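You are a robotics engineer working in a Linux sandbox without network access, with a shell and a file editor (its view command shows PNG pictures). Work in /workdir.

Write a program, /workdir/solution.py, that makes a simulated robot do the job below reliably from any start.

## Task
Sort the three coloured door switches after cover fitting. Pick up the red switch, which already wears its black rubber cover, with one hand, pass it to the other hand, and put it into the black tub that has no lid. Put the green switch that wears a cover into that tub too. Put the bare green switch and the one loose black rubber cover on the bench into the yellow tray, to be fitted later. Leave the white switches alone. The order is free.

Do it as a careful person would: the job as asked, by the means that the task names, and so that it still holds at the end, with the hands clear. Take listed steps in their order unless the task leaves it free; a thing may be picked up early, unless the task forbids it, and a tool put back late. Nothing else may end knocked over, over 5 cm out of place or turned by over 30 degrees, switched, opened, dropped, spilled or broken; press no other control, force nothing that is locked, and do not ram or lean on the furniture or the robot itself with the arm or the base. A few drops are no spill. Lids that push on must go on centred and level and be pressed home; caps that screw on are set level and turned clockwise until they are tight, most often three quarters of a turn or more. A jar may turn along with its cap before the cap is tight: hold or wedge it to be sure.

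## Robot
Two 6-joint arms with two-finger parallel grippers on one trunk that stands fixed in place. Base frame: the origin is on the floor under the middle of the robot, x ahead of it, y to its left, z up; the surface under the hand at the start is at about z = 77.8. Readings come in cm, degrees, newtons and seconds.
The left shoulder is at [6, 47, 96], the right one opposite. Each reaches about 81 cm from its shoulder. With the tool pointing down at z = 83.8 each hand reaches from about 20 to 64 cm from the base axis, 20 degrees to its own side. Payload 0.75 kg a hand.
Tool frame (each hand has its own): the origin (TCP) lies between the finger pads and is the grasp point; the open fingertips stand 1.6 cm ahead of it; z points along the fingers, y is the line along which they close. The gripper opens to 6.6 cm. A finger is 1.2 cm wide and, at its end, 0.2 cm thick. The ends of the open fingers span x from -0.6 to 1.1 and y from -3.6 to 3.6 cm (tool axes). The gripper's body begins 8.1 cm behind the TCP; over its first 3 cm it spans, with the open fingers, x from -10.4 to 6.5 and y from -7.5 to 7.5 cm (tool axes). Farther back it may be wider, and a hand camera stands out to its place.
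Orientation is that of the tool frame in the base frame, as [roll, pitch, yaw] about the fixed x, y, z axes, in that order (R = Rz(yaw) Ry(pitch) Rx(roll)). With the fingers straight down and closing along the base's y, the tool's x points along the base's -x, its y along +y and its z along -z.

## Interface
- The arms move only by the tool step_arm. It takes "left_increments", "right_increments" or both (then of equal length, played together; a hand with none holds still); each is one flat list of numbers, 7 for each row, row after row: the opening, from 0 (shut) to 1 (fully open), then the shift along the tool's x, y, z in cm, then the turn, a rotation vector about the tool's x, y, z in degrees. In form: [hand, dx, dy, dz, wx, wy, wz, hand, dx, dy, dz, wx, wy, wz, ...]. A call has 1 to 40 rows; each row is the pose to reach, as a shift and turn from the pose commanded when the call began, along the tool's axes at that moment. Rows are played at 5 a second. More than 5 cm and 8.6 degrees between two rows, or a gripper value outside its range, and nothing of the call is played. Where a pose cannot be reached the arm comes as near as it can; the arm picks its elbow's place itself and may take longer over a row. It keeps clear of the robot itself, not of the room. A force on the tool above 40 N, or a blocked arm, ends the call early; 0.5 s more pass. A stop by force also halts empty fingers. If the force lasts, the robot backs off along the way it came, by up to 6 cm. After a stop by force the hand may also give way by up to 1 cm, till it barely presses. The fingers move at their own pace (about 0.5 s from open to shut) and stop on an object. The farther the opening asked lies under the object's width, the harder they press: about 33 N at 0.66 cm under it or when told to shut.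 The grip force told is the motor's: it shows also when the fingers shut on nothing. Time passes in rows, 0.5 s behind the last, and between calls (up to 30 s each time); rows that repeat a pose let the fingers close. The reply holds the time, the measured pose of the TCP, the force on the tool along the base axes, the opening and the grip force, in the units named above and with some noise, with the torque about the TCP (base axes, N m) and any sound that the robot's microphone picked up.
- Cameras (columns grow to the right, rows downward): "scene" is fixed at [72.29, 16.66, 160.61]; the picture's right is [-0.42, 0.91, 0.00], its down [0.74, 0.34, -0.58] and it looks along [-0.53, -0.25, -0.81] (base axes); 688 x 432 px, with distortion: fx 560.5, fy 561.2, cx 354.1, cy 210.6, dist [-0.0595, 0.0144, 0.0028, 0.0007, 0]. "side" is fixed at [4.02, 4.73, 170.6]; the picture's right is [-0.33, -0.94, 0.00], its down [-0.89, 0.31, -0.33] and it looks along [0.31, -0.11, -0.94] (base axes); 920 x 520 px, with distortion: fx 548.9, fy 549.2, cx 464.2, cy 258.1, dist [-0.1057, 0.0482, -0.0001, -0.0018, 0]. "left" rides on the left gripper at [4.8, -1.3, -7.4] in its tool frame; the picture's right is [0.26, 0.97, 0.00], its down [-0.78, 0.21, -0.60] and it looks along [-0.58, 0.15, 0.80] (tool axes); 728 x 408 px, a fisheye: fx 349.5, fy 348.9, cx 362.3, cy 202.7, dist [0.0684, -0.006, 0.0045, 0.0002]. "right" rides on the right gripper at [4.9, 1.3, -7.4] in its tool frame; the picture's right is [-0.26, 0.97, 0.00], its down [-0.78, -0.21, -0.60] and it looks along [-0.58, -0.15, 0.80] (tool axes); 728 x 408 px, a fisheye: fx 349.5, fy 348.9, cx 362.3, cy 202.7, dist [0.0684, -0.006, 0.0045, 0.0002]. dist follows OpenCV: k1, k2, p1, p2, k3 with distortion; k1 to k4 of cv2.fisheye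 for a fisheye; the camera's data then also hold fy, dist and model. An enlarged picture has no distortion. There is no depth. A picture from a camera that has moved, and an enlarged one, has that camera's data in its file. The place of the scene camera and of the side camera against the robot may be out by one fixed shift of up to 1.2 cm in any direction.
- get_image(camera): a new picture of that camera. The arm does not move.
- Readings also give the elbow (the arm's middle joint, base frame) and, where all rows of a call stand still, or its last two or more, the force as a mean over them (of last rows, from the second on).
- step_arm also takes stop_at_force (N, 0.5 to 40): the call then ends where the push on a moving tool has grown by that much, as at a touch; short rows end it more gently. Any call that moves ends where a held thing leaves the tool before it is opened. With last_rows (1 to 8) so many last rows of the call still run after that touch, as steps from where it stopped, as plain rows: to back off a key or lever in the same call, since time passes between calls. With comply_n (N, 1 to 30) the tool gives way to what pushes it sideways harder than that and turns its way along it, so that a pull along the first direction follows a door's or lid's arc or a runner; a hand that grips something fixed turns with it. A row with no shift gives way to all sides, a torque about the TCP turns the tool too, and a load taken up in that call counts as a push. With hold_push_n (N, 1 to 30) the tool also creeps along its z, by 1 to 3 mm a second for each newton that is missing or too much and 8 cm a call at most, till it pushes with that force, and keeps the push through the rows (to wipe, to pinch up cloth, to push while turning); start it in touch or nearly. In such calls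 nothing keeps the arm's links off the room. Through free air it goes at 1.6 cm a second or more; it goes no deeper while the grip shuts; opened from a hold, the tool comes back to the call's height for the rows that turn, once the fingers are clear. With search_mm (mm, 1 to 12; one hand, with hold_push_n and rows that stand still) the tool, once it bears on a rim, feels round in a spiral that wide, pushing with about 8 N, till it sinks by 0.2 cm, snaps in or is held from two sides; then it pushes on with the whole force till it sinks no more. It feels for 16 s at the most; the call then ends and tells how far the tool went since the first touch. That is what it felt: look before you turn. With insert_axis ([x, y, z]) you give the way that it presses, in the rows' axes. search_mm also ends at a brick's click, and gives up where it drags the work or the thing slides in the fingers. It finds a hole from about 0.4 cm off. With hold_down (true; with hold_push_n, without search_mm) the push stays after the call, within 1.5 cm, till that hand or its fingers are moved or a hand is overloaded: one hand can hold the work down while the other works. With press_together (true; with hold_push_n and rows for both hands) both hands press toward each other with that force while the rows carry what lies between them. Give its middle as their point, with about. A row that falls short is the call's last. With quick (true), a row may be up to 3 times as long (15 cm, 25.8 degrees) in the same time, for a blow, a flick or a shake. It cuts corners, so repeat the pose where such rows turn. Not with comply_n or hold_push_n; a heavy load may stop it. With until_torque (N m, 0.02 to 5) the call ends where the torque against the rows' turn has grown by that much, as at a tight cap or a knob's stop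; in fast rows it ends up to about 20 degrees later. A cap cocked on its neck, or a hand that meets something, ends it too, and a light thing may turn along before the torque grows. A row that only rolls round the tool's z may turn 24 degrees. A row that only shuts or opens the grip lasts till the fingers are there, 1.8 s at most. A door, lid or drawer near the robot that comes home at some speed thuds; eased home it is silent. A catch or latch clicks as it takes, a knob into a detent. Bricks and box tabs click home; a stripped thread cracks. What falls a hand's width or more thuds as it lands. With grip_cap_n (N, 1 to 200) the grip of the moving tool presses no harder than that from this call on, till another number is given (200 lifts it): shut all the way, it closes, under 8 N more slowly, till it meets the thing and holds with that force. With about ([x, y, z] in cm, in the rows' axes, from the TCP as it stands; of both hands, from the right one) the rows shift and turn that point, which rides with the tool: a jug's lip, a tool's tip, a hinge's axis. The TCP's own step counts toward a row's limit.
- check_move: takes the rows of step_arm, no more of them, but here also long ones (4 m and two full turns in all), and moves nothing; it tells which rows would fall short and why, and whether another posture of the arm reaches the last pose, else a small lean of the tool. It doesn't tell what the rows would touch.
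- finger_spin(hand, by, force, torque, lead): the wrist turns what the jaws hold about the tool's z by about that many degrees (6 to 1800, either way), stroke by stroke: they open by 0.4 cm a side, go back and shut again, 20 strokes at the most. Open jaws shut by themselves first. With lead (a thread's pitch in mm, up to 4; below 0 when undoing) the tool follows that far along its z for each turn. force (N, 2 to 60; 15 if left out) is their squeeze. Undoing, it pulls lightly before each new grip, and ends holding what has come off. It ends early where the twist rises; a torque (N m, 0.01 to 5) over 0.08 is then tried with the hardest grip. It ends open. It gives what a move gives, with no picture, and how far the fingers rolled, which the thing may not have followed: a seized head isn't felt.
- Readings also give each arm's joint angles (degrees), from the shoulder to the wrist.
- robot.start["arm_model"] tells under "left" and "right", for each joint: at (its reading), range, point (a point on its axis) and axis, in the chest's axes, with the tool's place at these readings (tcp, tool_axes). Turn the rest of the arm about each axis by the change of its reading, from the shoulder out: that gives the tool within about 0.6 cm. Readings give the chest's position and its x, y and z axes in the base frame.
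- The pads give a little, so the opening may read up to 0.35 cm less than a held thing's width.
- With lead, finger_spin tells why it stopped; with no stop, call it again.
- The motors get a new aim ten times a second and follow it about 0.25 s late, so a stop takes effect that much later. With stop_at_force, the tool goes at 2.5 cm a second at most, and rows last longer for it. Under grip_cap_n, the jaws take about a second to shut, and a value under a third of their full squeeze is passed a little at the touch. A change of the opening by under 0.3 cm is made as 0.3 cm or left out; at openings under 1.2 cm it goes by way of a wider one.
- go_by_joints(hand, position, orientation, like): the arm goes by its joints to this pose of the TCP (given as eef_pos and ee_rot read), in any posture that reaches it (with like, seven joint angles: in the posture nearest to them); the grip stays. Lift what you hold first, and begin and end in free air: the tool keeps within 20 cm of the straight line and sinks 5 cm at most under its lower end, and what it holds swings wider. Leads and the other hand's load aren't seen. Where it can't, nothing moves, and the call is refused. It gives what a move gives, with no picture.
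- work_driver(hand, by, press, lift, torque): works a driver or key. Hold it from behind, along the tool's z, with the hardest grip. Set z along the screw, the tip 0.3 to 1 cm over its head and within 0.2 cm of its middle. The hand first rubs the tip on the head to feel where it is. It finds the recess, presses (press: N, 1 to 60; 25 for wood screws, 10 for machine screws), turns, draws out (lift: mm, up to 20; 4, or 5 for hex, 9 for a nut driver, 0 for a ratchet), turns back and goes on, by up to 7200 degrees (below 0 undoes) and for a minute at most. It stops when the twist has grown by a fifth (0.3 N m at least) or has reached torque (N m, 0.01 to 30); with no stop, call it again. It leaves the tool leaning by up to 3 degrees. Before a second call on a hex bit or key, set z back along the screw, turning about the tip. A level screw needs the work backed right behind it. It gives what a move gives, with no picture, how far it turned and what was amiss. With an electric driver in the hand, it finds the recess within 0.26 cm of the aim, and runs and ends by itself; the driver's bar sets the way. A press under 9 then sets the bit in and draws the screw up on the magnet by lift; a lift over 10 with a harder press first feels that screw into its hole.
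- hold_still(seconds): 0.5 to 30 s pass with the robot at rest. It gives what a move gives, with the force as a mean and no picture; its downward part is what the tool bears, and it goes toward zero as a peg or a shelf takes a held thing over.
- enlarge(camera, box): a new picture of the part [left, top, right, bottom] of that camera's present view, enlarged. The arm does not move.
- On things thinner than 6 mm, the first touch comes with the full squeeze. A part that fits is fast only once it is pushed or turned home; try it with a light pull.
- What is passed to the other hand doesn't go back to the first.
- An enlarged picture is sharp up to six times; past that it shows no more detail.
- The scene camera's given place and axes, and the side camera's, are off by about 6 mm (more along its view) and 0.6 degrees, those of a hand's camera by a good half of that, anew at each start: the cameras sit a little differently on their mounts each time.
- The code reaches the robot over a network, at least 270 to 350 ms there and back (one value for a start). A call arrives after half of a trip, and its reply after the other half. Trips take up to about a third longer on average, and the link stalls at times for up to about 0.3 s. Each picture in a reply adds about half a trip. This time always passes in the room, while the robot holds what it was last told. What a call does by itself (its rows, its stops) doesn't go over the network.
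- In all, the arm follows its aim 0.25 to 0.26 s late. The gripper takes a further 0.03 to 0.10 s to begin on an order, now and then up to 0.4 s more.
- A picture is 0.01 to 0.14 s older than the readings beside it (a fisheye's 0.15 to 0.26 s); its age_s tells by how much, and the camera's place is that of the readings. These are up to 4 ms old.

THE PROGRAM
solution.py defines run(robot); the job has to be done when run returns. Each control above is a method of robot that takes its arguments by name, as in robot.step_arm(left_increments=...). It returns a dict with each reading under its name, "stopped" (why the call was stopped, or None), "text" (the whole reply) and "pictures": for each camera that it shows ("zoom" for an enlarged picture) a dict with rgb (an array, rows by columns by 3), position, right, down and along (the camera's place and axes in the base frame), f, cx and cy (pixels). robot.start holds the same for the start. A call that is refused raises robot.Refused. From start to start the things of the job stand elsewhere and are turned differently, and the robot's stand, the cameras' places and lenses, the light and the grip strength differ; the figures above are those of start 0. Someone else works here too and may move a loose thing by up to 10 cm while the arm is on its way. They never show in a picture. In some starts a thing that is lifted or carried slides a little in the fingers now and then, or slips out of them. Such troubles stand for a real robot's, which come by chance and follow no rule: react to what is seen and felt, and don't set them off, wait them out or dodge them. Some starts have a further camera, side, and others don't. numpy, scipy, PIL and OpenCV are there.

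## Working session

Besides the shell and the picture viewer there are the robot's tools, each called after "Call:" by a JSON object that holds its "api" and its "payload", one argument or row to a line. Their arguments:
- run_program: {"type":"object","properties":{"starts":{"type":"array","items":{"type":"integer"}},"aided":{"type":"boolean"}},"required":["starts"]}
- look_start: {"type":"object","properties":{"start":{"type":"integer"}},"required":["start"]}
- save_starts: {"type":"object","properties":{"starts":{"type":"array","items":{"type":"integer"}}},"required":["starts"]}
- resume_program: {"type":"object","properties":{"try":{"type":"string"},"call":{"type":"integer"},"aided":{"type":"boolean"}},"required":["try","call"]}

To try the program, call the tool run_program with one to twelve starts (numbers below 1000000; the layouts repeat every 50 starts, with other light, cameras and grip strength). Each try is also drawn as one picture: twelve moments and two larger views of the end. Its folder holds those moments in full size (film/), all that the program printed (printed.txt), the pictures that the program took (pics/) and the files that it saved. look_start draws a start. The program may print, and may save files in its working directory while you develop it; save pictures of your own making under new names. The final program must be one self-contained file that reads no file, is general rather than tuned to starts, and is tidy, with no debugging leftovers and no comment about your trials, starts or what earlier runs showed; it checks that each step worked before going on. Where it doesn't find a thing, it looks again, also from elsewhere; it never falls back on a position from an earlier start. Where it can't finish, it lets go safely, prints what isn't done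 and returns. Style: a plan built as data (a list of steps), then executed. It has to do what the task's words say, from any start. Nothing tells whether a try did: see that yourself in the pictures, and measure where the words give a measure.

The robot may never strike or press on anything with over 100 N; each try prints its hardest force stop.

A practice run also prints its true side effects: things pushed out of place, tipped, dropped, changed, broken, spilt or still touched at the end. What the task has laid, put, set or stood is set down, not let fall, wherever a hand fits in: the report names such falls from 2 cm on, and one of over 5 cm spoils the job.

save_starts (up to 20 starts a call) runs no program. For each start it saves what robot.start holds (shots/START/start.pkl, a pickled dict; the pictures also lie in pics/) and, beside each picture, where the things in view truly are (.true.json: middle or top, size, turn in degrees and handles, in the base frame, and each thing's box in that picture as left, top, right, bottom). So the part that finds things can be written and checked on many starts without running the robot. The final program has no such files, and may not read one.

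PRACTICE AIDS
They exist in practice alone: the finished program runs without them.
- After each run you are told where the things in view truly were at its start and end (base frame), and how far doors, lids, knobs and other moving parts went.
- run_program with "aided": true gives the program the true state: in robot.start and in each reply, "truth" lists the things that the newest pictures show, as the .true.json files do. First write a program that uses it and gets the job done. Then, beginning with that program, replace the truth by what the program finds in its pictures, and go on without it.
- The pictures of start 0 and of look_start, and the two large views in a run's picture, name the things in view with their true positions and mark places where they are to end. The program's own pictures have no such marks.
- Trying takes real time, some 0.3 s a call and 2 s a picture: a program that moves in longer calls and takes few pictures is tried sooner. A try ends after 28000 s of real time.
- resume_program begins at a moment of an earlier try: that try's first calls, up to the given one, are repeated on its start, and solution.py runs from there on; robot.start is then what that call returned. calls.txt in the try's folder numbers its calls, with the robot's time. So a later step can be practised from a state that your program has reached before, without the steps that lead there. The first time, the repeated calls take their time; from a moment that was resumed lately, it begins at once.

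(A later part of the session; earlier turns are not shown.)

View /workdir/view/b.png

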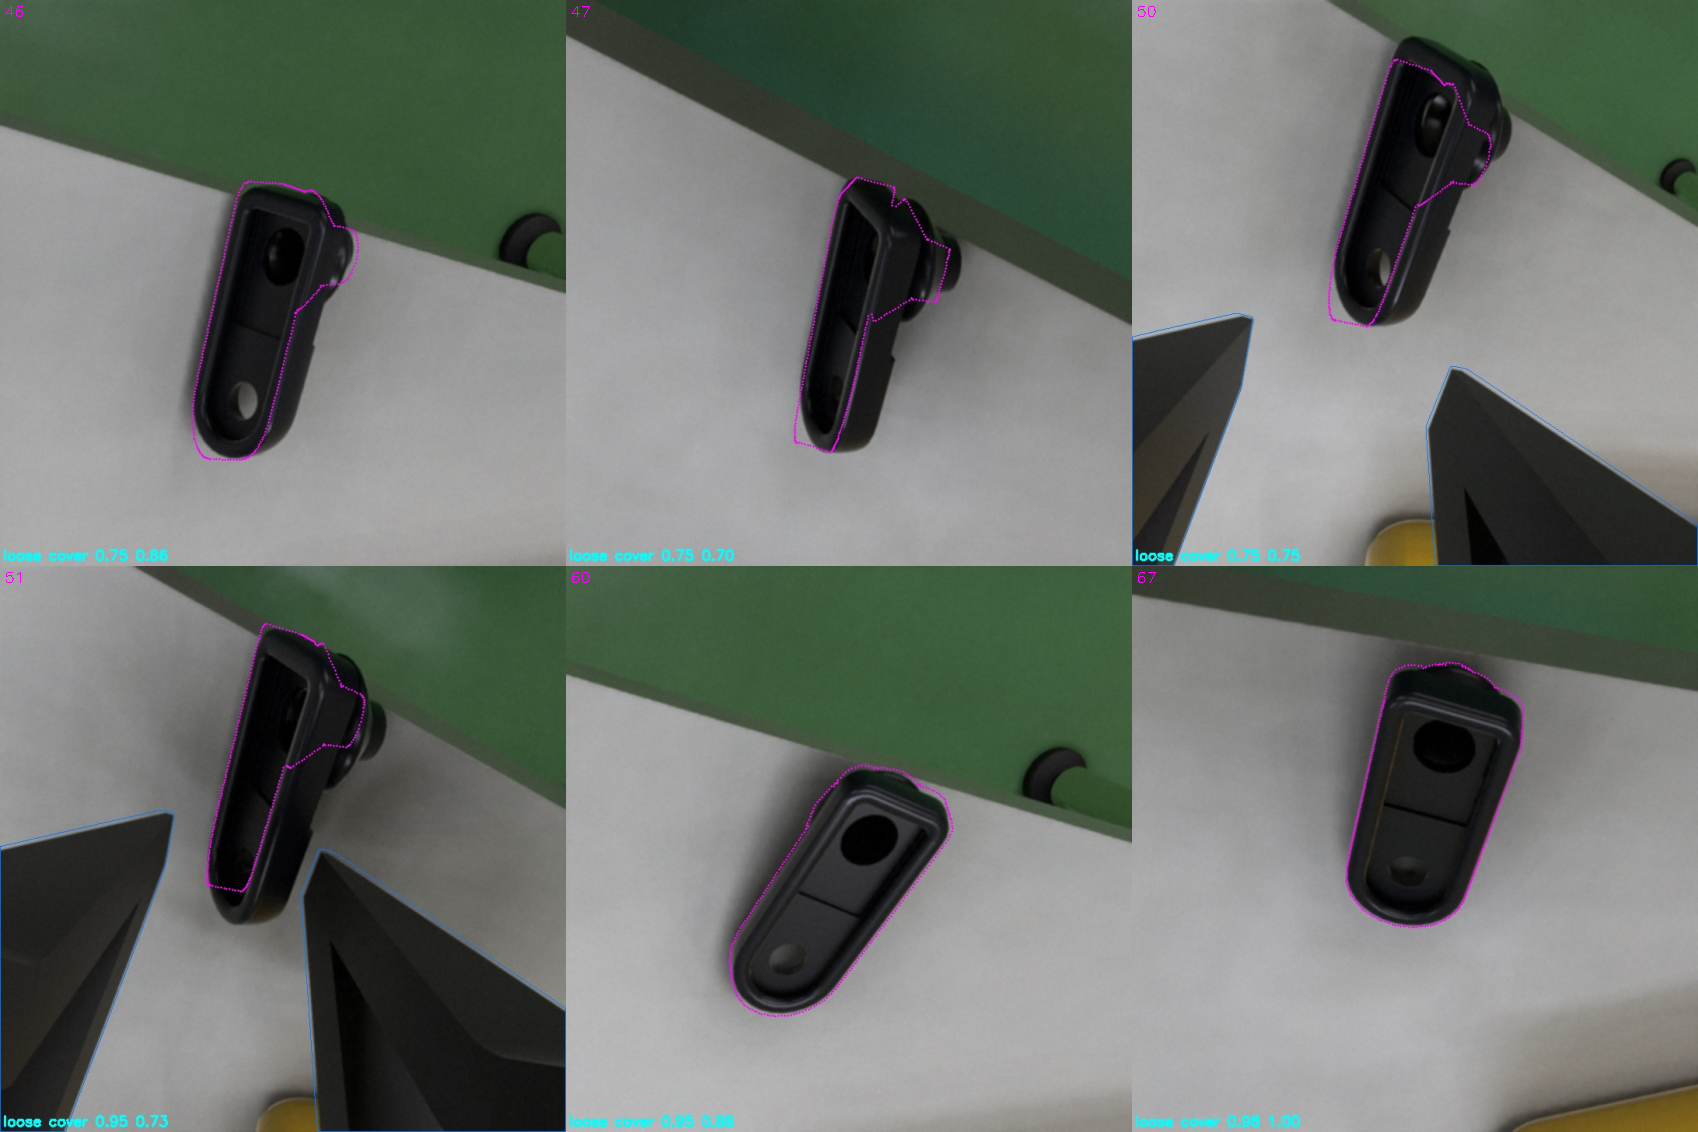

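View /workdir/view/a.png

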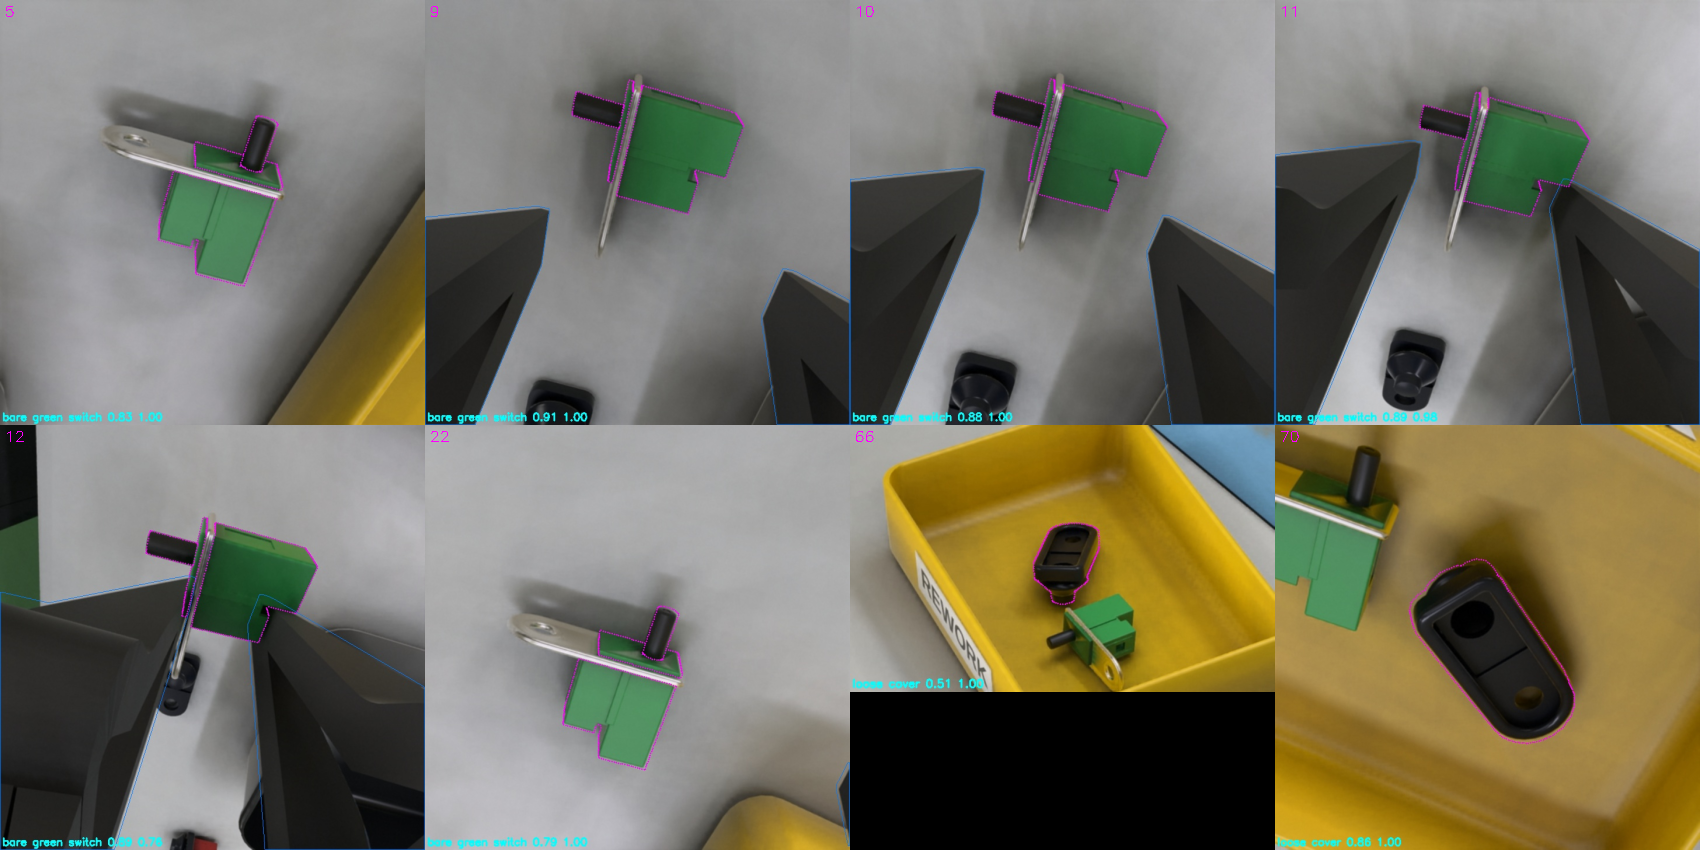

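```bash
cd /workdir && wc -l src/*.py && cat src/a_geometry.py && cat dev/build.sh
```

```text
  249 src/a_geometry.py
  385 src/b_vision.py
  271 src/c_robot.py
  190 src/d_planning.py
  397 src/e_job.py
 1492 total
"""Sort the three coloured door switches and the loose rubber cover.

The job is a list of steps (build_plan) that Job.execute works through. Things are found by their
colour and then measured by fitting their outline in the hand cameras, so every grasp is aimed
relative to the fingers and not by the arm's readings alone. Units are cm and degrees; a pose is a
4 x 4 matrix, in the base frame unless its name says otherwise.
"""
import copy
import functools
import itertools
from collections import Counter, defaultdict, namedtuple

import cv2
import numpy as np
from numpy.linalg import inv, norm
from scipy.ndimage import map_coordinates
from scipy.spatial import ConvexHull, cKDTree
from scipy.spatial.transform import Rotation

BENCH_Z = 77.8
WORK_AREA = ((21.0, 60.0), (-46.0, 50.0))  # x and y limits within which things are sought
X, Y, Z = np.eye(3)
FINGERS_DOWN = np.diag([-1.0, 1.0, -1.0])


class Failed(Exception):
    """A step did not work; the message says what was seen or felt."""


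# ---------------------------------------------------------------- geometry

def pose(axes=np.eye(3), origin=(0, 0, 0)):
    result = np.eye(4)
    result[:3, :3], result[:3, 3] = axes, origin
    return result


def unit(vector):
    return np.asarray(vector, float) / norm(vector)


def turn(rotation_vector):
    return Rotation.from_rotvec(rotation_vector, degrees=True).as_matrix()


def turn_between(start, end):
    """Rotation vector that takes the orientation of one pose to that of another."""
    return Rotation.from_matrix(end[:3, :3] @ start[:3, :3].T).as_rotvec(degrees=True)


def align(start, end):
    """Smallest rotation that takes one direction to another."""
    return Rotation.align_vectors([unit(end)], [unit(start)])[0].as_matrix()


def angle(first, second):
    return np.degrees(np.arccos(np.clip(unit(first) @ unit(second), -1, 1)))


def place(where, points):
    return np.asarray(points, float) @ where[:3, :3].T + where[:3, 3]


def shifted(where, shift):
    return pose(where[:3, :3], where[:3, 3] + shift)


def backed_off(tool, distance):
    return shifted(tool, -distance * tool[:3, 2])


def ramp(values, zero, one):
    return np.clip((values - zero) / (one - zero), 0, 1)


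def in_work_area(point):
    return all(low <= value <= high for value, (low, high) in zip(point, WORK_AREA))


# ---------------------------------------------------------------- shapes

def box(xs, ys, zs):
    return np.array(list(itertools.product(xs, ys, zs)), float)


def arc(centre, radius, start, end, count):
    angles = np.radians(np.linspace(start, end, count))
    return np.array(centre) + radius * np.column_stack([np.cos(angles), np.sin(angles)])


def rounded_rectangle(length, width, radius):
    x, y = length / 2 - radius, width / 2 - radius
    corners = [(x, y), (-x, y), (-x, -y), (x, -y)]
    return np.vstack([arc(c, radius, 90 * i, 90 * i + 90, 5) for i, c in enumerate(corners)])


def stack(axis, *layers):
    """Corners of a convex solid, from (flat outline, height along the axis) layers."""
    return np.vstack([np.insert(flat, axis, height, axis=1) for flat, height in layers])


def along_loop(corners, spacing):
    """Evenly spaced points round a closed polygon."""
    loop = np.vstack([corners, corners[:1]])
    run = np.r_[0, np.cumsum(norm(np.diff(loop, axis=0), axis=1))]
    marks = np.arange(min(spacing, run[-1]) / 2, run[-1], spacing)
    return np.column_stack([np.interp(marks, run, column) for column in loop.T])


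def along_edges(corners, spacing):
    """Points on the edges of a convex solid."""
    return np.vstack([corners] + [along_loop(corners[face], spacing)
                                  for face in ConvexHull(corners).simplices])


Grip = namedtuple("Grip", "name point axis width")


class Shape:
    """Convex pieces of named materials, the ways the thing can lie, and where it can be gripped.

    Switches and covers have x along the tab toward the plunger and y out along the plunger.
    """

    def __init__(self, pieces, colour, downs=(), grips=()):
        self.pieces, self.colour, self.downs, self.grips = pieces, colour, downs, grips
        self.corners = np.vstack([corners for _, corners in pieces])
        self.centre = (self.corners.min(0) + self.corners.max(0)) / 2
        self.size = norm(np.ptp(self.corners, axis=0))
        surface = np.vstack([along_edges(corners, 0.3) for _, corners in pieces])
        self.surface = surface[np.unique(np.round(surface / 0.25), axis=0, return_index=True)[1]]

    def lying(self, down, yaw, spot):
        """Pose of the thing at rest on the bench, its middle over the spot."""
        axes = turn(Z * yaw) @ align(down, -Z)
        x, y, _ = np.asarray(spot) - axes @ self.centre
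        return pose(axes, (x, y, BENCH_Z - (self.corners @ axes[2]).min()))


def plunger_ring(radius, height):
    return arc((1.4, 0), radius, 0, 337.5, 16), height


def switch_body(colour, top):
    return [(colour, box((0.83, 2.09), (-2.38, top), (-0.68, 0.68))),
            (colour, box((0.52, 0.83), (-1.49, top), (-0.67, 0.67))),
            (colour, box((-0.3, 0.52), (-1.77, top), (-0.59, 0.59)))]


def cover_pieces():
    flat = np.vstack([arc((-1.39, 0), 1.11, 90, 270, 11), arc((2.08, -0.69), 0.42, -90, 0, 4),
                      arc((2.08, 0.69), 0.42, 0, 90, 4)])
    waist = plunger_ring(0.54, 1.53)
    return [("black", stack(1, (flat, 0), (flat, 0.69))),
            ("black", stack(1, plunger_ring(0.69, 0.69), plunger_ring(1.1, 0.98), waist)),
            ("black", stack(1, waist, plunger_ring(0.48, 1.97)))]


BODY_GRIPS = (Grip("body", (0.9, -1.15, 0), X, 2.4), Grip("body", (1.35, -1.5, 0), Z, 1.35))
TAB_GRIPS = (Grip("tab", (-1.55, 0.35, 0), Y, 0.7), Grip("tab", (-1.3, 0.35, 0), Z, 2.2))
SWITCH_DOWNS = (Z, -Z, (-0.53, -0.85, 0), (-0.35, 0.94, 0), (1, -0.12, 0))


def metal_plate(back, front):
    outline = np.vstack([arc((-1.4, 0), 0.85, 90, 270, 9), [(2.25, -0.85), (2.25, 0.85)]])
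    return "metal", stack(1, (outline, back), (outline, front))


def covered_switch(colour):
    pieces = switch_body(colour, -0.02) + [metal_plate(-0.015, -0.005)] + cover_pieces()
    return Shape(pieces, colour, SWITCH_DOWNS, BODY_GRIPS + TAB_GRIPS)


def bare_switch(colour):
    pieces = switch_body(colour, 0.13) + [
        metal_plate(0.13, 0.3),
        (colour, box((0.03, 2.12), (0.3, 0.41), (-0.71, 0.71))),
        ("black", stack(1, plunger_ring(0.27, 0.41), plunger_ring(0.27, 1.57)))]
    socket_grip = Grip("socket", (-0.2, -0.68, 0), Y, 2.15)
    return Shape(pieces, colour, SWITCH_DOWNS, BODY_GRIPS + (socket_grip,))


def loose_cover():
    grips = (Grip("middle", (0, 0.35, 0), Z, 2.2), Grip("tab", (-1.0, 0.35, 0), Y, 0.7),
             Grip("ends", (0, 0.35, 0), X, 5.0))
    return Shape(cover_pieces(), "black", (-Y, (-0.35, 0.94, 0), Z, -Z), grips)


class Container(Shape):
    """An open box with rounded corners; its origin is the middle of its underside."""

    def __init__(self, colour, length, width, height, radius, taper, floor):
        self.half, self.height, self.floor = np.array([length, width]) / 2, height, floor
        self.rim = rounded_rectangle(length, width, radius)
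        self.base = rounded_rectangle(length - 2 * taper, width - 2 * taper, radius)
        super().__init__([(colour, stack(2, (self.base, 0), (self.rim, height)))], colour)
        self.surface = stack(2, *[(along_loop(self.base + (self.rim - self.base) * share, 0.6),
                                   share * height) for share in np.linspace(0, 1, 7)])

    def depth_inside(self, where, points):
        """How far points lie inside the rim, seen from above; negative outside."""
        return (self.half - np.abs(place(inv(where), points)[..., :2])).min(-1)


PARTS = {"red switch": covered_switch("red"), "covered green switch": covered_switch("green"),
         "bare green switch": bare_switch("green"), "loose cover": loose_cover()}
CONTAINERS = {"tub": Container("black", 18.9, 14.5, 6.4, 3.0, 0.6, 0.3),
              "tray": Container("yellow", 17.0, 12.0, 4.5, 1.5, 0.3, 0.4)}
SHAPES = {**PARTS, **CONTAINERS}

FULL_OPENING = 6.6
FINGERTIP = np.array([0.42, 0.0, 1.55])  # middle of the fingers' ends, in the tool frame
BLADE = np.array([(-0.07, 0, 1.49), (0.9, 0.02, 1.53), (-0.07, 0.19, 1.49), (0.9, 0.19, 1.53),
                  (-3.16, 0.85, -7), (1.9, 0.5, -3.3), (1.85, 2.31, -3.3), (0, 2.8, -7)])
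SHOULDER = stack(1, *[(np.vstack([arc((1.4, -4.7), 1.2, -60, 120, 7), [(1.6, -8), (-3, -8)]]), y)
                      for y in (0.85, 2.85)])
PALM = np.vstack([box((-10.4, 6.5), (-7.5, 7.5), [-8.1]), box((-13.5, 6.5), (-7.5, 7.5), (-11, -20))])
JAW_ROOMS = (1.9, 1.2)  # how much wider than a part the fingers come round it: freely, by a wall
RELEASE_ROOM = 1.3  # and how much wider they leave it


def both_fingers(corners, opening):
    return [(corners + Y * opening / 2) * (1, side, 1) for side in (-1, 1)]


def finger_pieces(opening):
    return both_fingers(BLADE, opening) + both_fingers(SHOULDER, opening)


class Gripper:
    """The space that a hand takes up at one opening, in its tool frame."""

    def __init__(self, opening):
        self.pieces = finger_pieces(opening) + [PALM]
        self.corners = np.vstack(self.pieces)
        self.faces = [np.unique(ConvexHull(p).equations.round(4), axis=0) for p in self.pieces]

    @staticmethod
    @functools.lru_cache(maxsize=None)
    def at(opening):
        return Gripper(min(opening, FULL_OPENING))

    def gap(self, tool, points):
        """Distance from the hand to the nearest of the points (never more than the true one)."""
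        local = place(inv(tool), points)
        return min((local @ f[:, :3].T + f[:, 3]).max(1).min(initial=99) for f in self.faces)

    def surface(self):
        return np.vstack([along_edges(piece, 0.8) for piece in self.pieces])
#!/bin/sh
cd /workdir
if [ "$1" = final ]; then cat src/*.py > solution.py
elif [ "$1" = faults ]; then cat src/*.py dev/tail.py dev/faults.py > solution.py; echo "_P_DROP, _P_MOVE, _P_SLIDE, _P_NOSIDE, _SEED = $2" >> solution.py
else cat src/*.py dev/tail.py > solution.py; fi
python3 -m pyflakes solution.py 2>/dev/null; python3 -c "import solution" && wc -l solution.py; rm -rf __pycache__
```

```bash
cd /workdir && cat src/b_vision.py
```

```text
# ---------------------------------------------------------------- pictures

def camera_pose(picture):
    axes = np.column_stack([picture["right"], picture["down"], picture["along"]])
    return pose(Rotation.from_matrix(axes).as_matrix(), picture["position"])


def white_balance(picture):
    """Channel gains that make the bright, nearly grey surfaces of a picture grey."""
    pixels = picture["rgb"].reshape(-1, 3).astype(float)
    top = pixels.max(1)
    grey = pixels[(np.ptp(pixels, axis=1) < 0.22 * top) & (top > np.median(top)) & (top < 250)]
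    white = np.median(grey, axis=0) if len(grey) > 500 else np.ones(3)
    return white.mean() / white


class View:
    """A picture with its camera; `hidden` marks the pixels that the robot itself covers."""

    def __init__(self, picture, gains):
        self.pose = camera_pose(picture)
        self.focal = np.array([picture["f"], picture.get("fy", picture["f"])], float)
        self.middle = np.array([picture["cx"], picture["cy"]], float)
        self.fisheye = picture.get("model") == "fisheye"
        self.dist = np.array(picture.get("dist", np.zeros(5)), float)
        self.rgb = cv2.GaussianBlur((picture["rgb"] * gains).astype(np.float32), (0, 0), 0.8)
        self.level = max(np.percentile(self.rgb.max(2), 85), 60)
        self.hidden = np.zeros(self.rgb.shape[:2], np.uint8)
        self.maps = {}

    def shrunk(self, factor):
        small = copy.copy(self)
        small.rgb = cv2.resize(self.rgb, None, fx=factor, fy=factor, interpolation=cv2.INTER_AREA)
        small.hidden = cv2.resize(self.hidden, small.rgb.shape[1::-1],
                                  interpolation=cv2.INTER_NEAREST)
        small.focal, small.middle = self.focal * factor, (self.middle + 0.5) * factor - 0.5
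        small.maps = {}
        return small

    def local(self, points):
        return (np.asarray(points, float) - self.pose[:3, 3]) @ self.pose[:3, :3]

    def project(self, points):
        x, y, z = np.moveaxis(self.local(points), -1, 0)
        k = self.dist
        if self.fisheye:
            radius = np.hypot(x, y) + 1e-9
            off = np.arctan2(radius, z)
            gain = off * np.polyval([k[3], k[2], k[1], k[0], 1], np.minimum(off, 1.5) ** 2) / radius
            x, y = x * gain, y * gain
        else:
            x, y = x / np.maximum(z, 0.3), y / np.maximum(z, 0.3)
            square = np.minimum(x * x + y * y, 1.5)
            gain = np.polyval([k[4], k[1], k[0], 1], square)
            x, y = (x * gain + 2 * k[2] * x * y + k[3] * (square + 2 * x * x),
                    y * gain + 2 * k[3] * x * y + k[2] * (square + 2 * y * y))
        return np.stack([x, y], -1) * self.focal + self.middle

    def ray(self, pixel):
        undistort = cv2.fisheye.undistortPoints if self.fisheye else cv2.undistortPoints
        flat = undistort(((pixel - self.middle) / self.focal).reshape(1, 1, 2), np.eye(3), self.dist)
        return self.pose[:3, :3] @ unit(np.r_[flat.ravel(), 1])

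    def at_height(self, pixel, height):
        ray, eye = self.ray(pixel), self.pose[:3, 3]
        return eye + ray * (height - eye[2]) / min(ray[2], -1e-3)

    def scale(self, point):
        """Pixels per cm at a point."""
        local = self.local(point)
        return self.focal[0] / (norm(local) if self.fisheye else max(local[2], 1))

    def sample(self, image, pixels, outside=0):
        return map_coordinates(image, [pixels[..., 1], pixels[..., 0]], cval=outside,
                               order=0 if image.dtype == np.uint8 else 1)

    def hide(self, solids):
        for points in solids:
            points = points[self.local(points)[:, 2] > 0.3]
            if len(points) > 2:
                hull = cv2.convexHull(np.round(self.project(points)).astype(np.int32))
                cv2.fillConvexPoly(self.hidden, hull, 1)
        self.hidden = cv2.dilate(self.hidden, np.ones((7, 7), np.uint8))

    def contrast(self, material):
        """A picture that steps up where the material begins."""
        if material not in self.maps:
            r, g, b = np.moveaxis(self.rgb / self.level, -1, 0)
            self.maps[material] = {
                "red": lambda: r - np.maximum(g, b), "green": lambda: g - np.maximum(r, b),
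                "yellow": lambda: np.minimum(r, g) - b,
                "black": lambda: -np.maximum(np.maximum(r, g), b)}[material]()
        return self.maps[material]

    def likeness(self, material):
        """How much each pixel looks like the material, from 0 to 1."""
        key = material, "likeness"
        if key not in self.maps:
            bright = -self.contrast("black")
            purity = self.contrast(material) / (bright + 0.08)
            if material == "black":
                tint = np.ptp(self.rgb, axis=2) / self.level
                self.maps[key] = ramp(bright, 0.65, 0.4) * ramp(tint, 0.2, 0.1)
            elif material == "red":
                self.maps[key] = ramp(purity, 0.15, 0.3) * (1 - self.likeness("yellow"))
            else:
                self.maps[key] = ramp(purity, 0.1, 0.25)
        return self.maps[key]

    def votes(self, material):
        """+1 where the material is seen, -1 where something else is, 0 where nothing can be."""
        likeness = self.likeness(material)
        seen = (self.hidden == 0) | ((likeness > 0.5) & (material != "black"))
        return ((2 * likeness - 1) * seen).astype(np.float32)


# ---------------------------------------------------------------- fitting outlines

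LABELS = {"black": 1, "metal": 2, "red": 3, "green": 3, "yellow": 3}
BLACK, METAL, COLOURED = 1, 2, 3
Border = namedtuple("Border", "points pixels normals cues")
Fit = namedtuple("Fit", "pose score seen")
GOOD_FIT = 0.45


def draw(pieces, where, view):
    """Paint the pieces' labels as the view would show them; also give each piece's outline."""
    labels = np.zeros_like(view.hidden)
    eye = place(inv(where), view.pose[:3, 3])[1]
    spacing = 4 / view.scale(where[:3, 3])
    loops = []
    for material, corners in sorted(pieces, key=lambda p: -np.abs(p[1][:, 1] - eye).min()):
        local = view.local(place(where, corners))
        flat = (local[:, :2] / np.maximum(local[:, 2:], 0.3)).astype(np.float32)
        hull = corners[cv2.convexHull(flat, returnPoints=False)[:, 0]]
        loop = along_loop(hull, spacing)
        polygon = view.project(place(where, loop if view.fisheye and len(loop) > 40 else hull))
        cv2.fillPoly(labels, [np.round(polygon * 16).astype(np.int32)], LABELS[material], shift=4)
        loops.append((LABELS[material], loop))
    return labels, loops


def border(shape, where, view):
    """Points where an edge should show. Cues: 0 colour ends, 1 colour begins, 2 black ends."""
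    labels, loops = draw(shape.pieces, where, view)
    found = []
    for label, points in loops:
        pixels = view.project(place(where, points))
        step = np.roll(pixels, -1, 0) - np.roll(pixels, 1, 0)
        normals = step[:, ::-1] * (1, -1) / (norm(step, axis=1, keepdims=True) + 1e-9)
        inner = view.sample(labels, pixels - 2 * normals)
        outer = view.sample(labels, pixels + 2.5 * normals, outside=label)
        cues = np.where(label == COLOURED, 0, np.where(outer == COLOURED, 1, 2))
        keep = (inner == label) & (outer != label) & ((cues < 2) | (inner + outer == BLACK))
        found.append([a[keep] for a in (points, pixels, normals, cues)])
    return Border(*map(np.concatenate, zip(*found))), labels


def find_edges(edge, colour, view, reach):
    """Offset along the normal to the best edge within reach (pixels), and that edge's strength."""
    offsets = np.arange(-np.ceil(reach) - 2, np.ceil(reach) + 3)
    lines = edge.pixels[:, None] + edge.normals[:, None] * offsets[:, None]
    profile = view.sample(view.contrast(colour), lines, np.nan)
    profile[edge.cues == 1] *= -1
    profile[edge.cues == 2] = view.sample(view.contrast("black"), lines[edge.cues == 2], np.nan)
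    profile[view.sample(view.hidden, lines) > 0] = np.nan
    drop, offsets = np.nan_to_num(profile[:, :-2] - profile[:, 2:]), offsets[1:-1]
    best = 1 + np.argmax((drop * np.exp(-0.7 * (offsets / reach) ** 2))[:, 1:-1], axis=1)
    before, peak, after = (drop[np.arange(len(best)), best + i] for i in (-1, 0, 1))
    fine = np.clip(0.5 * (before - after) / np.minimum(before - 2 * peak + after, -1e-6), -1, 1)
    in_sight = view.sample(view.hidden, edge.pixels, outside=1) == 0
    return offsets[best] + fine, ramp(peak, 0.02, 0.12) * in_sight


def nudged(where, pivot, step):
    """The pose turned by step[:3] about one of its own points and shifted by step[3:]."""
    point = place(where, pivot)
    return pose(turn(step[:3]), point + step[3:]) @ shifted(where, -point)


def edge_equations(edge, colour, where, pivot, view, reach):
    """Weighted linear equations for the nudge that lays a border on the picture's edges."""
    offsets, strength = find_edges(edge, colour, view, reach)
    moved = [view.project(place(nudged(where, pivot, step), edge.points)) for step in np.eye(6) / 100]
    slopes = np.stack([((m - edge.pixels) * edge.normals).sum(1) * 100 for m in moved], axis=1)
    weights = strength / np.sqrt(1 + (3 * offsets / reach) ** 2) / max(reach / 3, 1)
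    return slopes * weights[:, None], offsets * weights


def solve_nudge(equations, where, expected, pivot, doubt):
    """Least squares over the edges and over the expected pose, whose spread is `doubt`."""
    pull = np.r_[turn_between(where, expected), place(expected, pivot) - place(where, pivot)]
    rows = np.vstack([slopes for slopes, _ in equations] + [np.diag(3 / np.array(doubt))])
    wants = np.concatenate([offsets for _, offsets in equations] + [3 * pull / doubt])
    return nudged(where, pivot, np.linalg.lstsq(rows, wants, rcond=None)[0])


def refine(shape, expected, view, doubt, reach=0.35):
    where, scale = expected, view.scale(place(expected, shape.centre))
    for share in (1, 1, 0.8, 0.6, 0.5, 0.4, 0.3, 0.25, 0.2, 0.2):
        edge, _ = border(shape, where, view)
        if len(edge.points) < 12:
            break
        equations = edge_equations(edge, shape.colour, where, shape.centre, view,
                                   max(reach * share * scale, 2.5))
        where = solve_nudge([equations], where, expected, shape.centre, doubt)
    return rate(shape, where, view)


def rate(shape, where, view):
    """Score from 0 to 1 for how well the picture bears a pose out, and the share that is seen."""
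    edge, labels = border(shape, where, view)
    scale = view.scale(place(where, shape.centre))
    slack = max(0.01 * shape.size * scale, 1.5)
    beyond = edge.pixels + edge.normals * 2 * slack
    black = view.likeness("black")
    on_black = np.minimum(*(view.sample(black, p) for p in (beyond, 2 * edge.pixels - beyond))) > 0.8
    offsets, strength = find_edges(edge, shape.colour, view, 2.5 * slack)
    sharp = (np.abs(offsets) < slack) & (strength > 0.3)
    in_sight = np.maximum(*(view.sample(view.hidden, p, 1) for p in (edge.pixels, beyond))) == 0
    telling = in_sight & (sharp | ~(on_black & (edge.cues == 2)))
    if telling.sum() < 12:
        return Fit(where, 0.0, 0.0)
    score, visible = sharp[telling].mean(), view.hidden == 0
    if shape.colour != "black":
        near = cv2.dilate(labels, np.ones((int(scale * 1.5) + 1,) * 2, np.uint8)) > 0
        drawn, shown = labels[near & visible] == COLOURED, view.likeness(shape.colour)[near & visible]
        score *= np.minimum(drawn, shown).sum() / max(np.maximum(drawn, shown).sum(), 1)
    if not isinstance(shape, Container):
        wrong = (1 - black)[(labels == BLACK) & visible].sum() + black[(labels == METAL) & visible].sum()
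        score *= 1 - wrong / max(((labels > 0) & visible).sum(), 1)
    length = sum(len(loop) for _, loop in draw(shape.pieces, where, view)[1])
    return Fit(where, score, telling.sum() / (length if len(shape.pieces) == 1 else len(telling)))


def slide_to_match(shape, where, view, reach):
    """Shift a pose across the line of sight to where its painted areas agree best."""
    centre = place(where, shape.centre)
    scale, pixel = view.scale(centre), view.project(centre)
    labels, _ = draw(shape.pieces, where, view)
    size, play = 2 * int(0.7 * shape.size * scale) + 1, int(reach * scale)
    x, y = np.round(pixel).astype(int)

    def window(image, side):
        shift = np.float32([[1, 0, side // 2 - x], [0, 1, side // 2 - y]])
        return cv2.warpAffine(image, shift, (side, side), flags=cv2.INTER_NEAREST)

    labels = window(labels, size)
    halo = cv2.dilate(labels, np.ones((7, 7), np.uint8)) > 0
    stencils = {"black": (labels == BLACK) - 0.7 * (halo & (labels == 0))}
    if shape.colour != "black":
        stencils[shape.colour] = 2.0 * (labels == COLOURED) - (halo & (labels != COLOURED))
    agreement = 0
    for material, stencil in stencils.items():
        likeness = window(view.votes(material), size + 2 * play)
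        inside, outside = np.maximum(stencil, 0), np.minimum(stencil, 0)
        agreement += cv2.matchTemplate(likeness, inside.astype(np.float32), cv2.TM_CCORR)
        agreement += cv2.matchTemplate(np.maximum(likeness, 0), outside.astype(np.float32), cv2.TM_CCORR)
    _, best, _, corner = cv2.minMaxLoc(agreement)
    eye = view.pose[:3, 3]
    moved = eye + view.ray(pixel + corner - play) * norm(centre - eye)
    return best, shifted(where, moved - centre)


def coarse(view, point):
    return view.shrunk(min(1.0, 13 / view.scale(point)))


def merit(fit):
    """Ranks fits to one picture: an outline that hides in black areas counts for less."""
    return fit.score * (0.3 + 0.7 * fit.seen)


def grounded(shape, fit, view):
    """Slide a fit along the line of sight onto the bench; a long way there speaks against it."""
    sight = place(fit.pose, shape.centre) - view.pose[:3, 3]
    share = (BENCH_Z - place(fit.pose, shape.corners)[:, 2].min()) / sight[2]
    return Fit(shifted(fit.pose, share * sight), fit.score * np.exp(-(share / 0.15) ** 2), fit.seen)


def measure_lying(shape, spot, view):
    """Best fit of a part that lies near a spot, whichever way it is turned."""
    small, doubt = coarse(view, spot), (4, 4, 10, 2, 2, 1)
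    fits = []
    for down in shape.downs:
        guesses = [slide_to_match(shape, shape.lying(down, yaw, spot), small, 2.0)
                   for yaw in range(0, 360, 15)]
        guesses = [guess for _, guess in sorted(guesses, key=lambda g: -g[0])]
        runner_up = next(g for g in guesses if norm(turn_between(g, guesses[0])) > 50)
        fits += [refine(shape, guess, view, doubt) for guess in (guesses[0], runner_up)]
    fits.sort(key=lambda fit: -merit(grounded(shape, fit, view)))
    fits += [refine(shape, fit.pose, view, doubt) for fit in fits[:2]]
    return max((grounded(shape, fit, view) for fit in fits), key=merit)


def measure_again(shape, expected, view, reach=1.5):
    """Fit a part whose pose is roughly known."""
    _, guess = slide_to_match(shape, expected, coarse(view, expected[:3, 3]), reach)
    return max((refine(shape, start, view, (4, 4, 4, 0.7, 0.7, 0.7)) for start in (expected, guess)),
               key=merit)


def sits_on_switch(cover, view):
    """Whether a switch's body, of any colour, shows behind a cover that does not lie flat."""
    if angle(cover[:3, 1], Z) < 15:
        return False
    labels, _ = draw(PARTS["red switch"].pieces, cover, view)
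    width = int(2 * view.scale(cover[:3, 3])) + 1
    body, ring = labels == COLOURED, (cv2.dilate(labels, np.ones((width, width))) > 0) & (labels == 0)
    if not body.any():
        return True
    return norm(np.median(view.rgb[body], axis=0) - np.median(view.rgb[ring], axis=0)) > 0.2 * view.level


def belongs_to_covered_switch(part, where, view):
    """A loose cover's outline and a bare switch's each fit one half of a covered switch, too."""
    if part == "bare green switch":
        spot = place(where, PARTS[part].centre)
        return measure_lying(PARTS["covered green switch"], spot, view).score > GOOD_FIT
    return part == "loose cover" and sits_on_switch(where, view)


def spots_of(colour, view):
    """Places on the bench where a patch of a part's size shows, the most promising first."""
    likeness = view.likeness(colour) * (view.hidden == 0 if colour == "black" else 1)
    _, patches, stats, middles = cv2.connectedComponentsWithStats((likeness > 0.5).astype(np.uint8))
    clutter = np.maximum(likeness, 5 * np.maximum(view.likeness("red"), view.likeness("green")))
    least, most, longest = (3.5, 17, 7.5) if colour == "black" else (1.0, 13, 6.5)
    found = []
    for i in np.flatnonzero(stats[1:, 4] > 12) + 1:
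        spot = view.at_height(middles[i], BENCH_Z + 1)
        scale = view.scale(spot)
        area, extent = stats[i, 4] / scale ** 2, stats[i, 2:4].max() / scale
        if in_work_area(spot) and least < area < most and extent < longest:
            distance = cv2.distanceTransform((patches != i).astype(np.uint8), cv2.DIST_L2, 3) / scale
            doubt = (clutter[(distance > 0) & (distance < 1.5)].sum() if colour == "black"
                     else -view.contrast(colour)[patches == i].sum())
            found.append((doubt / scale ** 2, spot))
    return [spot for _, spot in sorted(found, key=lambda pair: pair[0])]


def measure_container(shape, view):
    """Search the whole work area for a container, then fit its outline."""
    (x0, x1), (y0, y1) = WORK_AREA
    cell, margin = 0.5, 14
    xs, ys = np.arange(x0 - margin, x1 + margin, cell), np.arange(y0 - margin, y1 + margin, cell)
    grid = np.stack(np.meshgrid(xs, ys, [BENCH_Z], indexing="ij"), -1)[:, :, 0]
    votes = view.votes(shape.colour)
    low, high = (view.sample(votes, view.project(grid + Z * z)) for z in (0, shape.height))
    offsets = np.mgrid[-margin:margin + cell:cell, -margin:margin + cell:cell].transpose(1, 2, 0)
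    allowed = (grid[..., 0] > x0 + 6) & (grid[..., 0] < x1) & (grid[..., 1] > y0) & (grid[..., 1] < y1)
    guesses = []
    for yaw in range(0, 180, 10):
        depth = (shape.half - np.abs(offsets @ turn(Z * yaw)[:2, :2])).min(-1)
        lip, base, ring = ((depth > a) & (depth < b) for a, b in ((0.2, 2), (0.8, 3), (-2.5, -0.5)))
        agreement = (cv2.filter2D(high, -1, lip / lip.sum() - ring / ring.sum())
                     + cv2.filter2D(low, -1, base / base.sum())) * allowed
        best = np.unravel_index(agreement.argmax(), agreement.shape)
        guesses.append((agreement[best], pose(turn(Z * yaw), grid[best])))
    guesses.sort(key=lambda g: -g[0])
    fits = [refine(shape, guess, view, (1, 1, 20, 5, 5, 0.3), reach=2.0) for _, guess in guesses[:3]]
    return max(fits, key=merit)


def calibrate_on_fingers(sights):
    """Where the fingers really are for a hand camera, from (view in the tool frame, opening) pairs.

    Gives that pose and the share of the fingers' edges which bear it out.
    """
    where, eye = np.eye(4), sights[0][0].pose[:3, 3]
    for reach in (50, 40, 30, 25, 20, 15, 12, 10, 8, 6, 4, 4):
        equations, sharp = [], []
        for view, opening in sights:
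            blades = Shape([("black", blade) for blade in both_fingers(BLADE, opening)], "black")
            edge, _ = border(blades, where, view)
            x, _, z = edge.points.T
            modelled = (z > -2.2) | ((z > -5.5) & (x < 0.3 * z))
            edge = Border(*(a[modelled] for a in edge))
            equations.append(edge_equations(edge, "black", where, eye, view, reach))
            offsets, strength = find_edges(edge, "black", view, reach)
            sharp.append((np.abs(offsets) < 1.5) & (strength > 0.3))
        where = solve_nudge(equations, where, np.eye(4), eye, (0.5, 0.5, 0.5, 1, 1, 1))
    return where, np.concatenate(sharp).mean()
```

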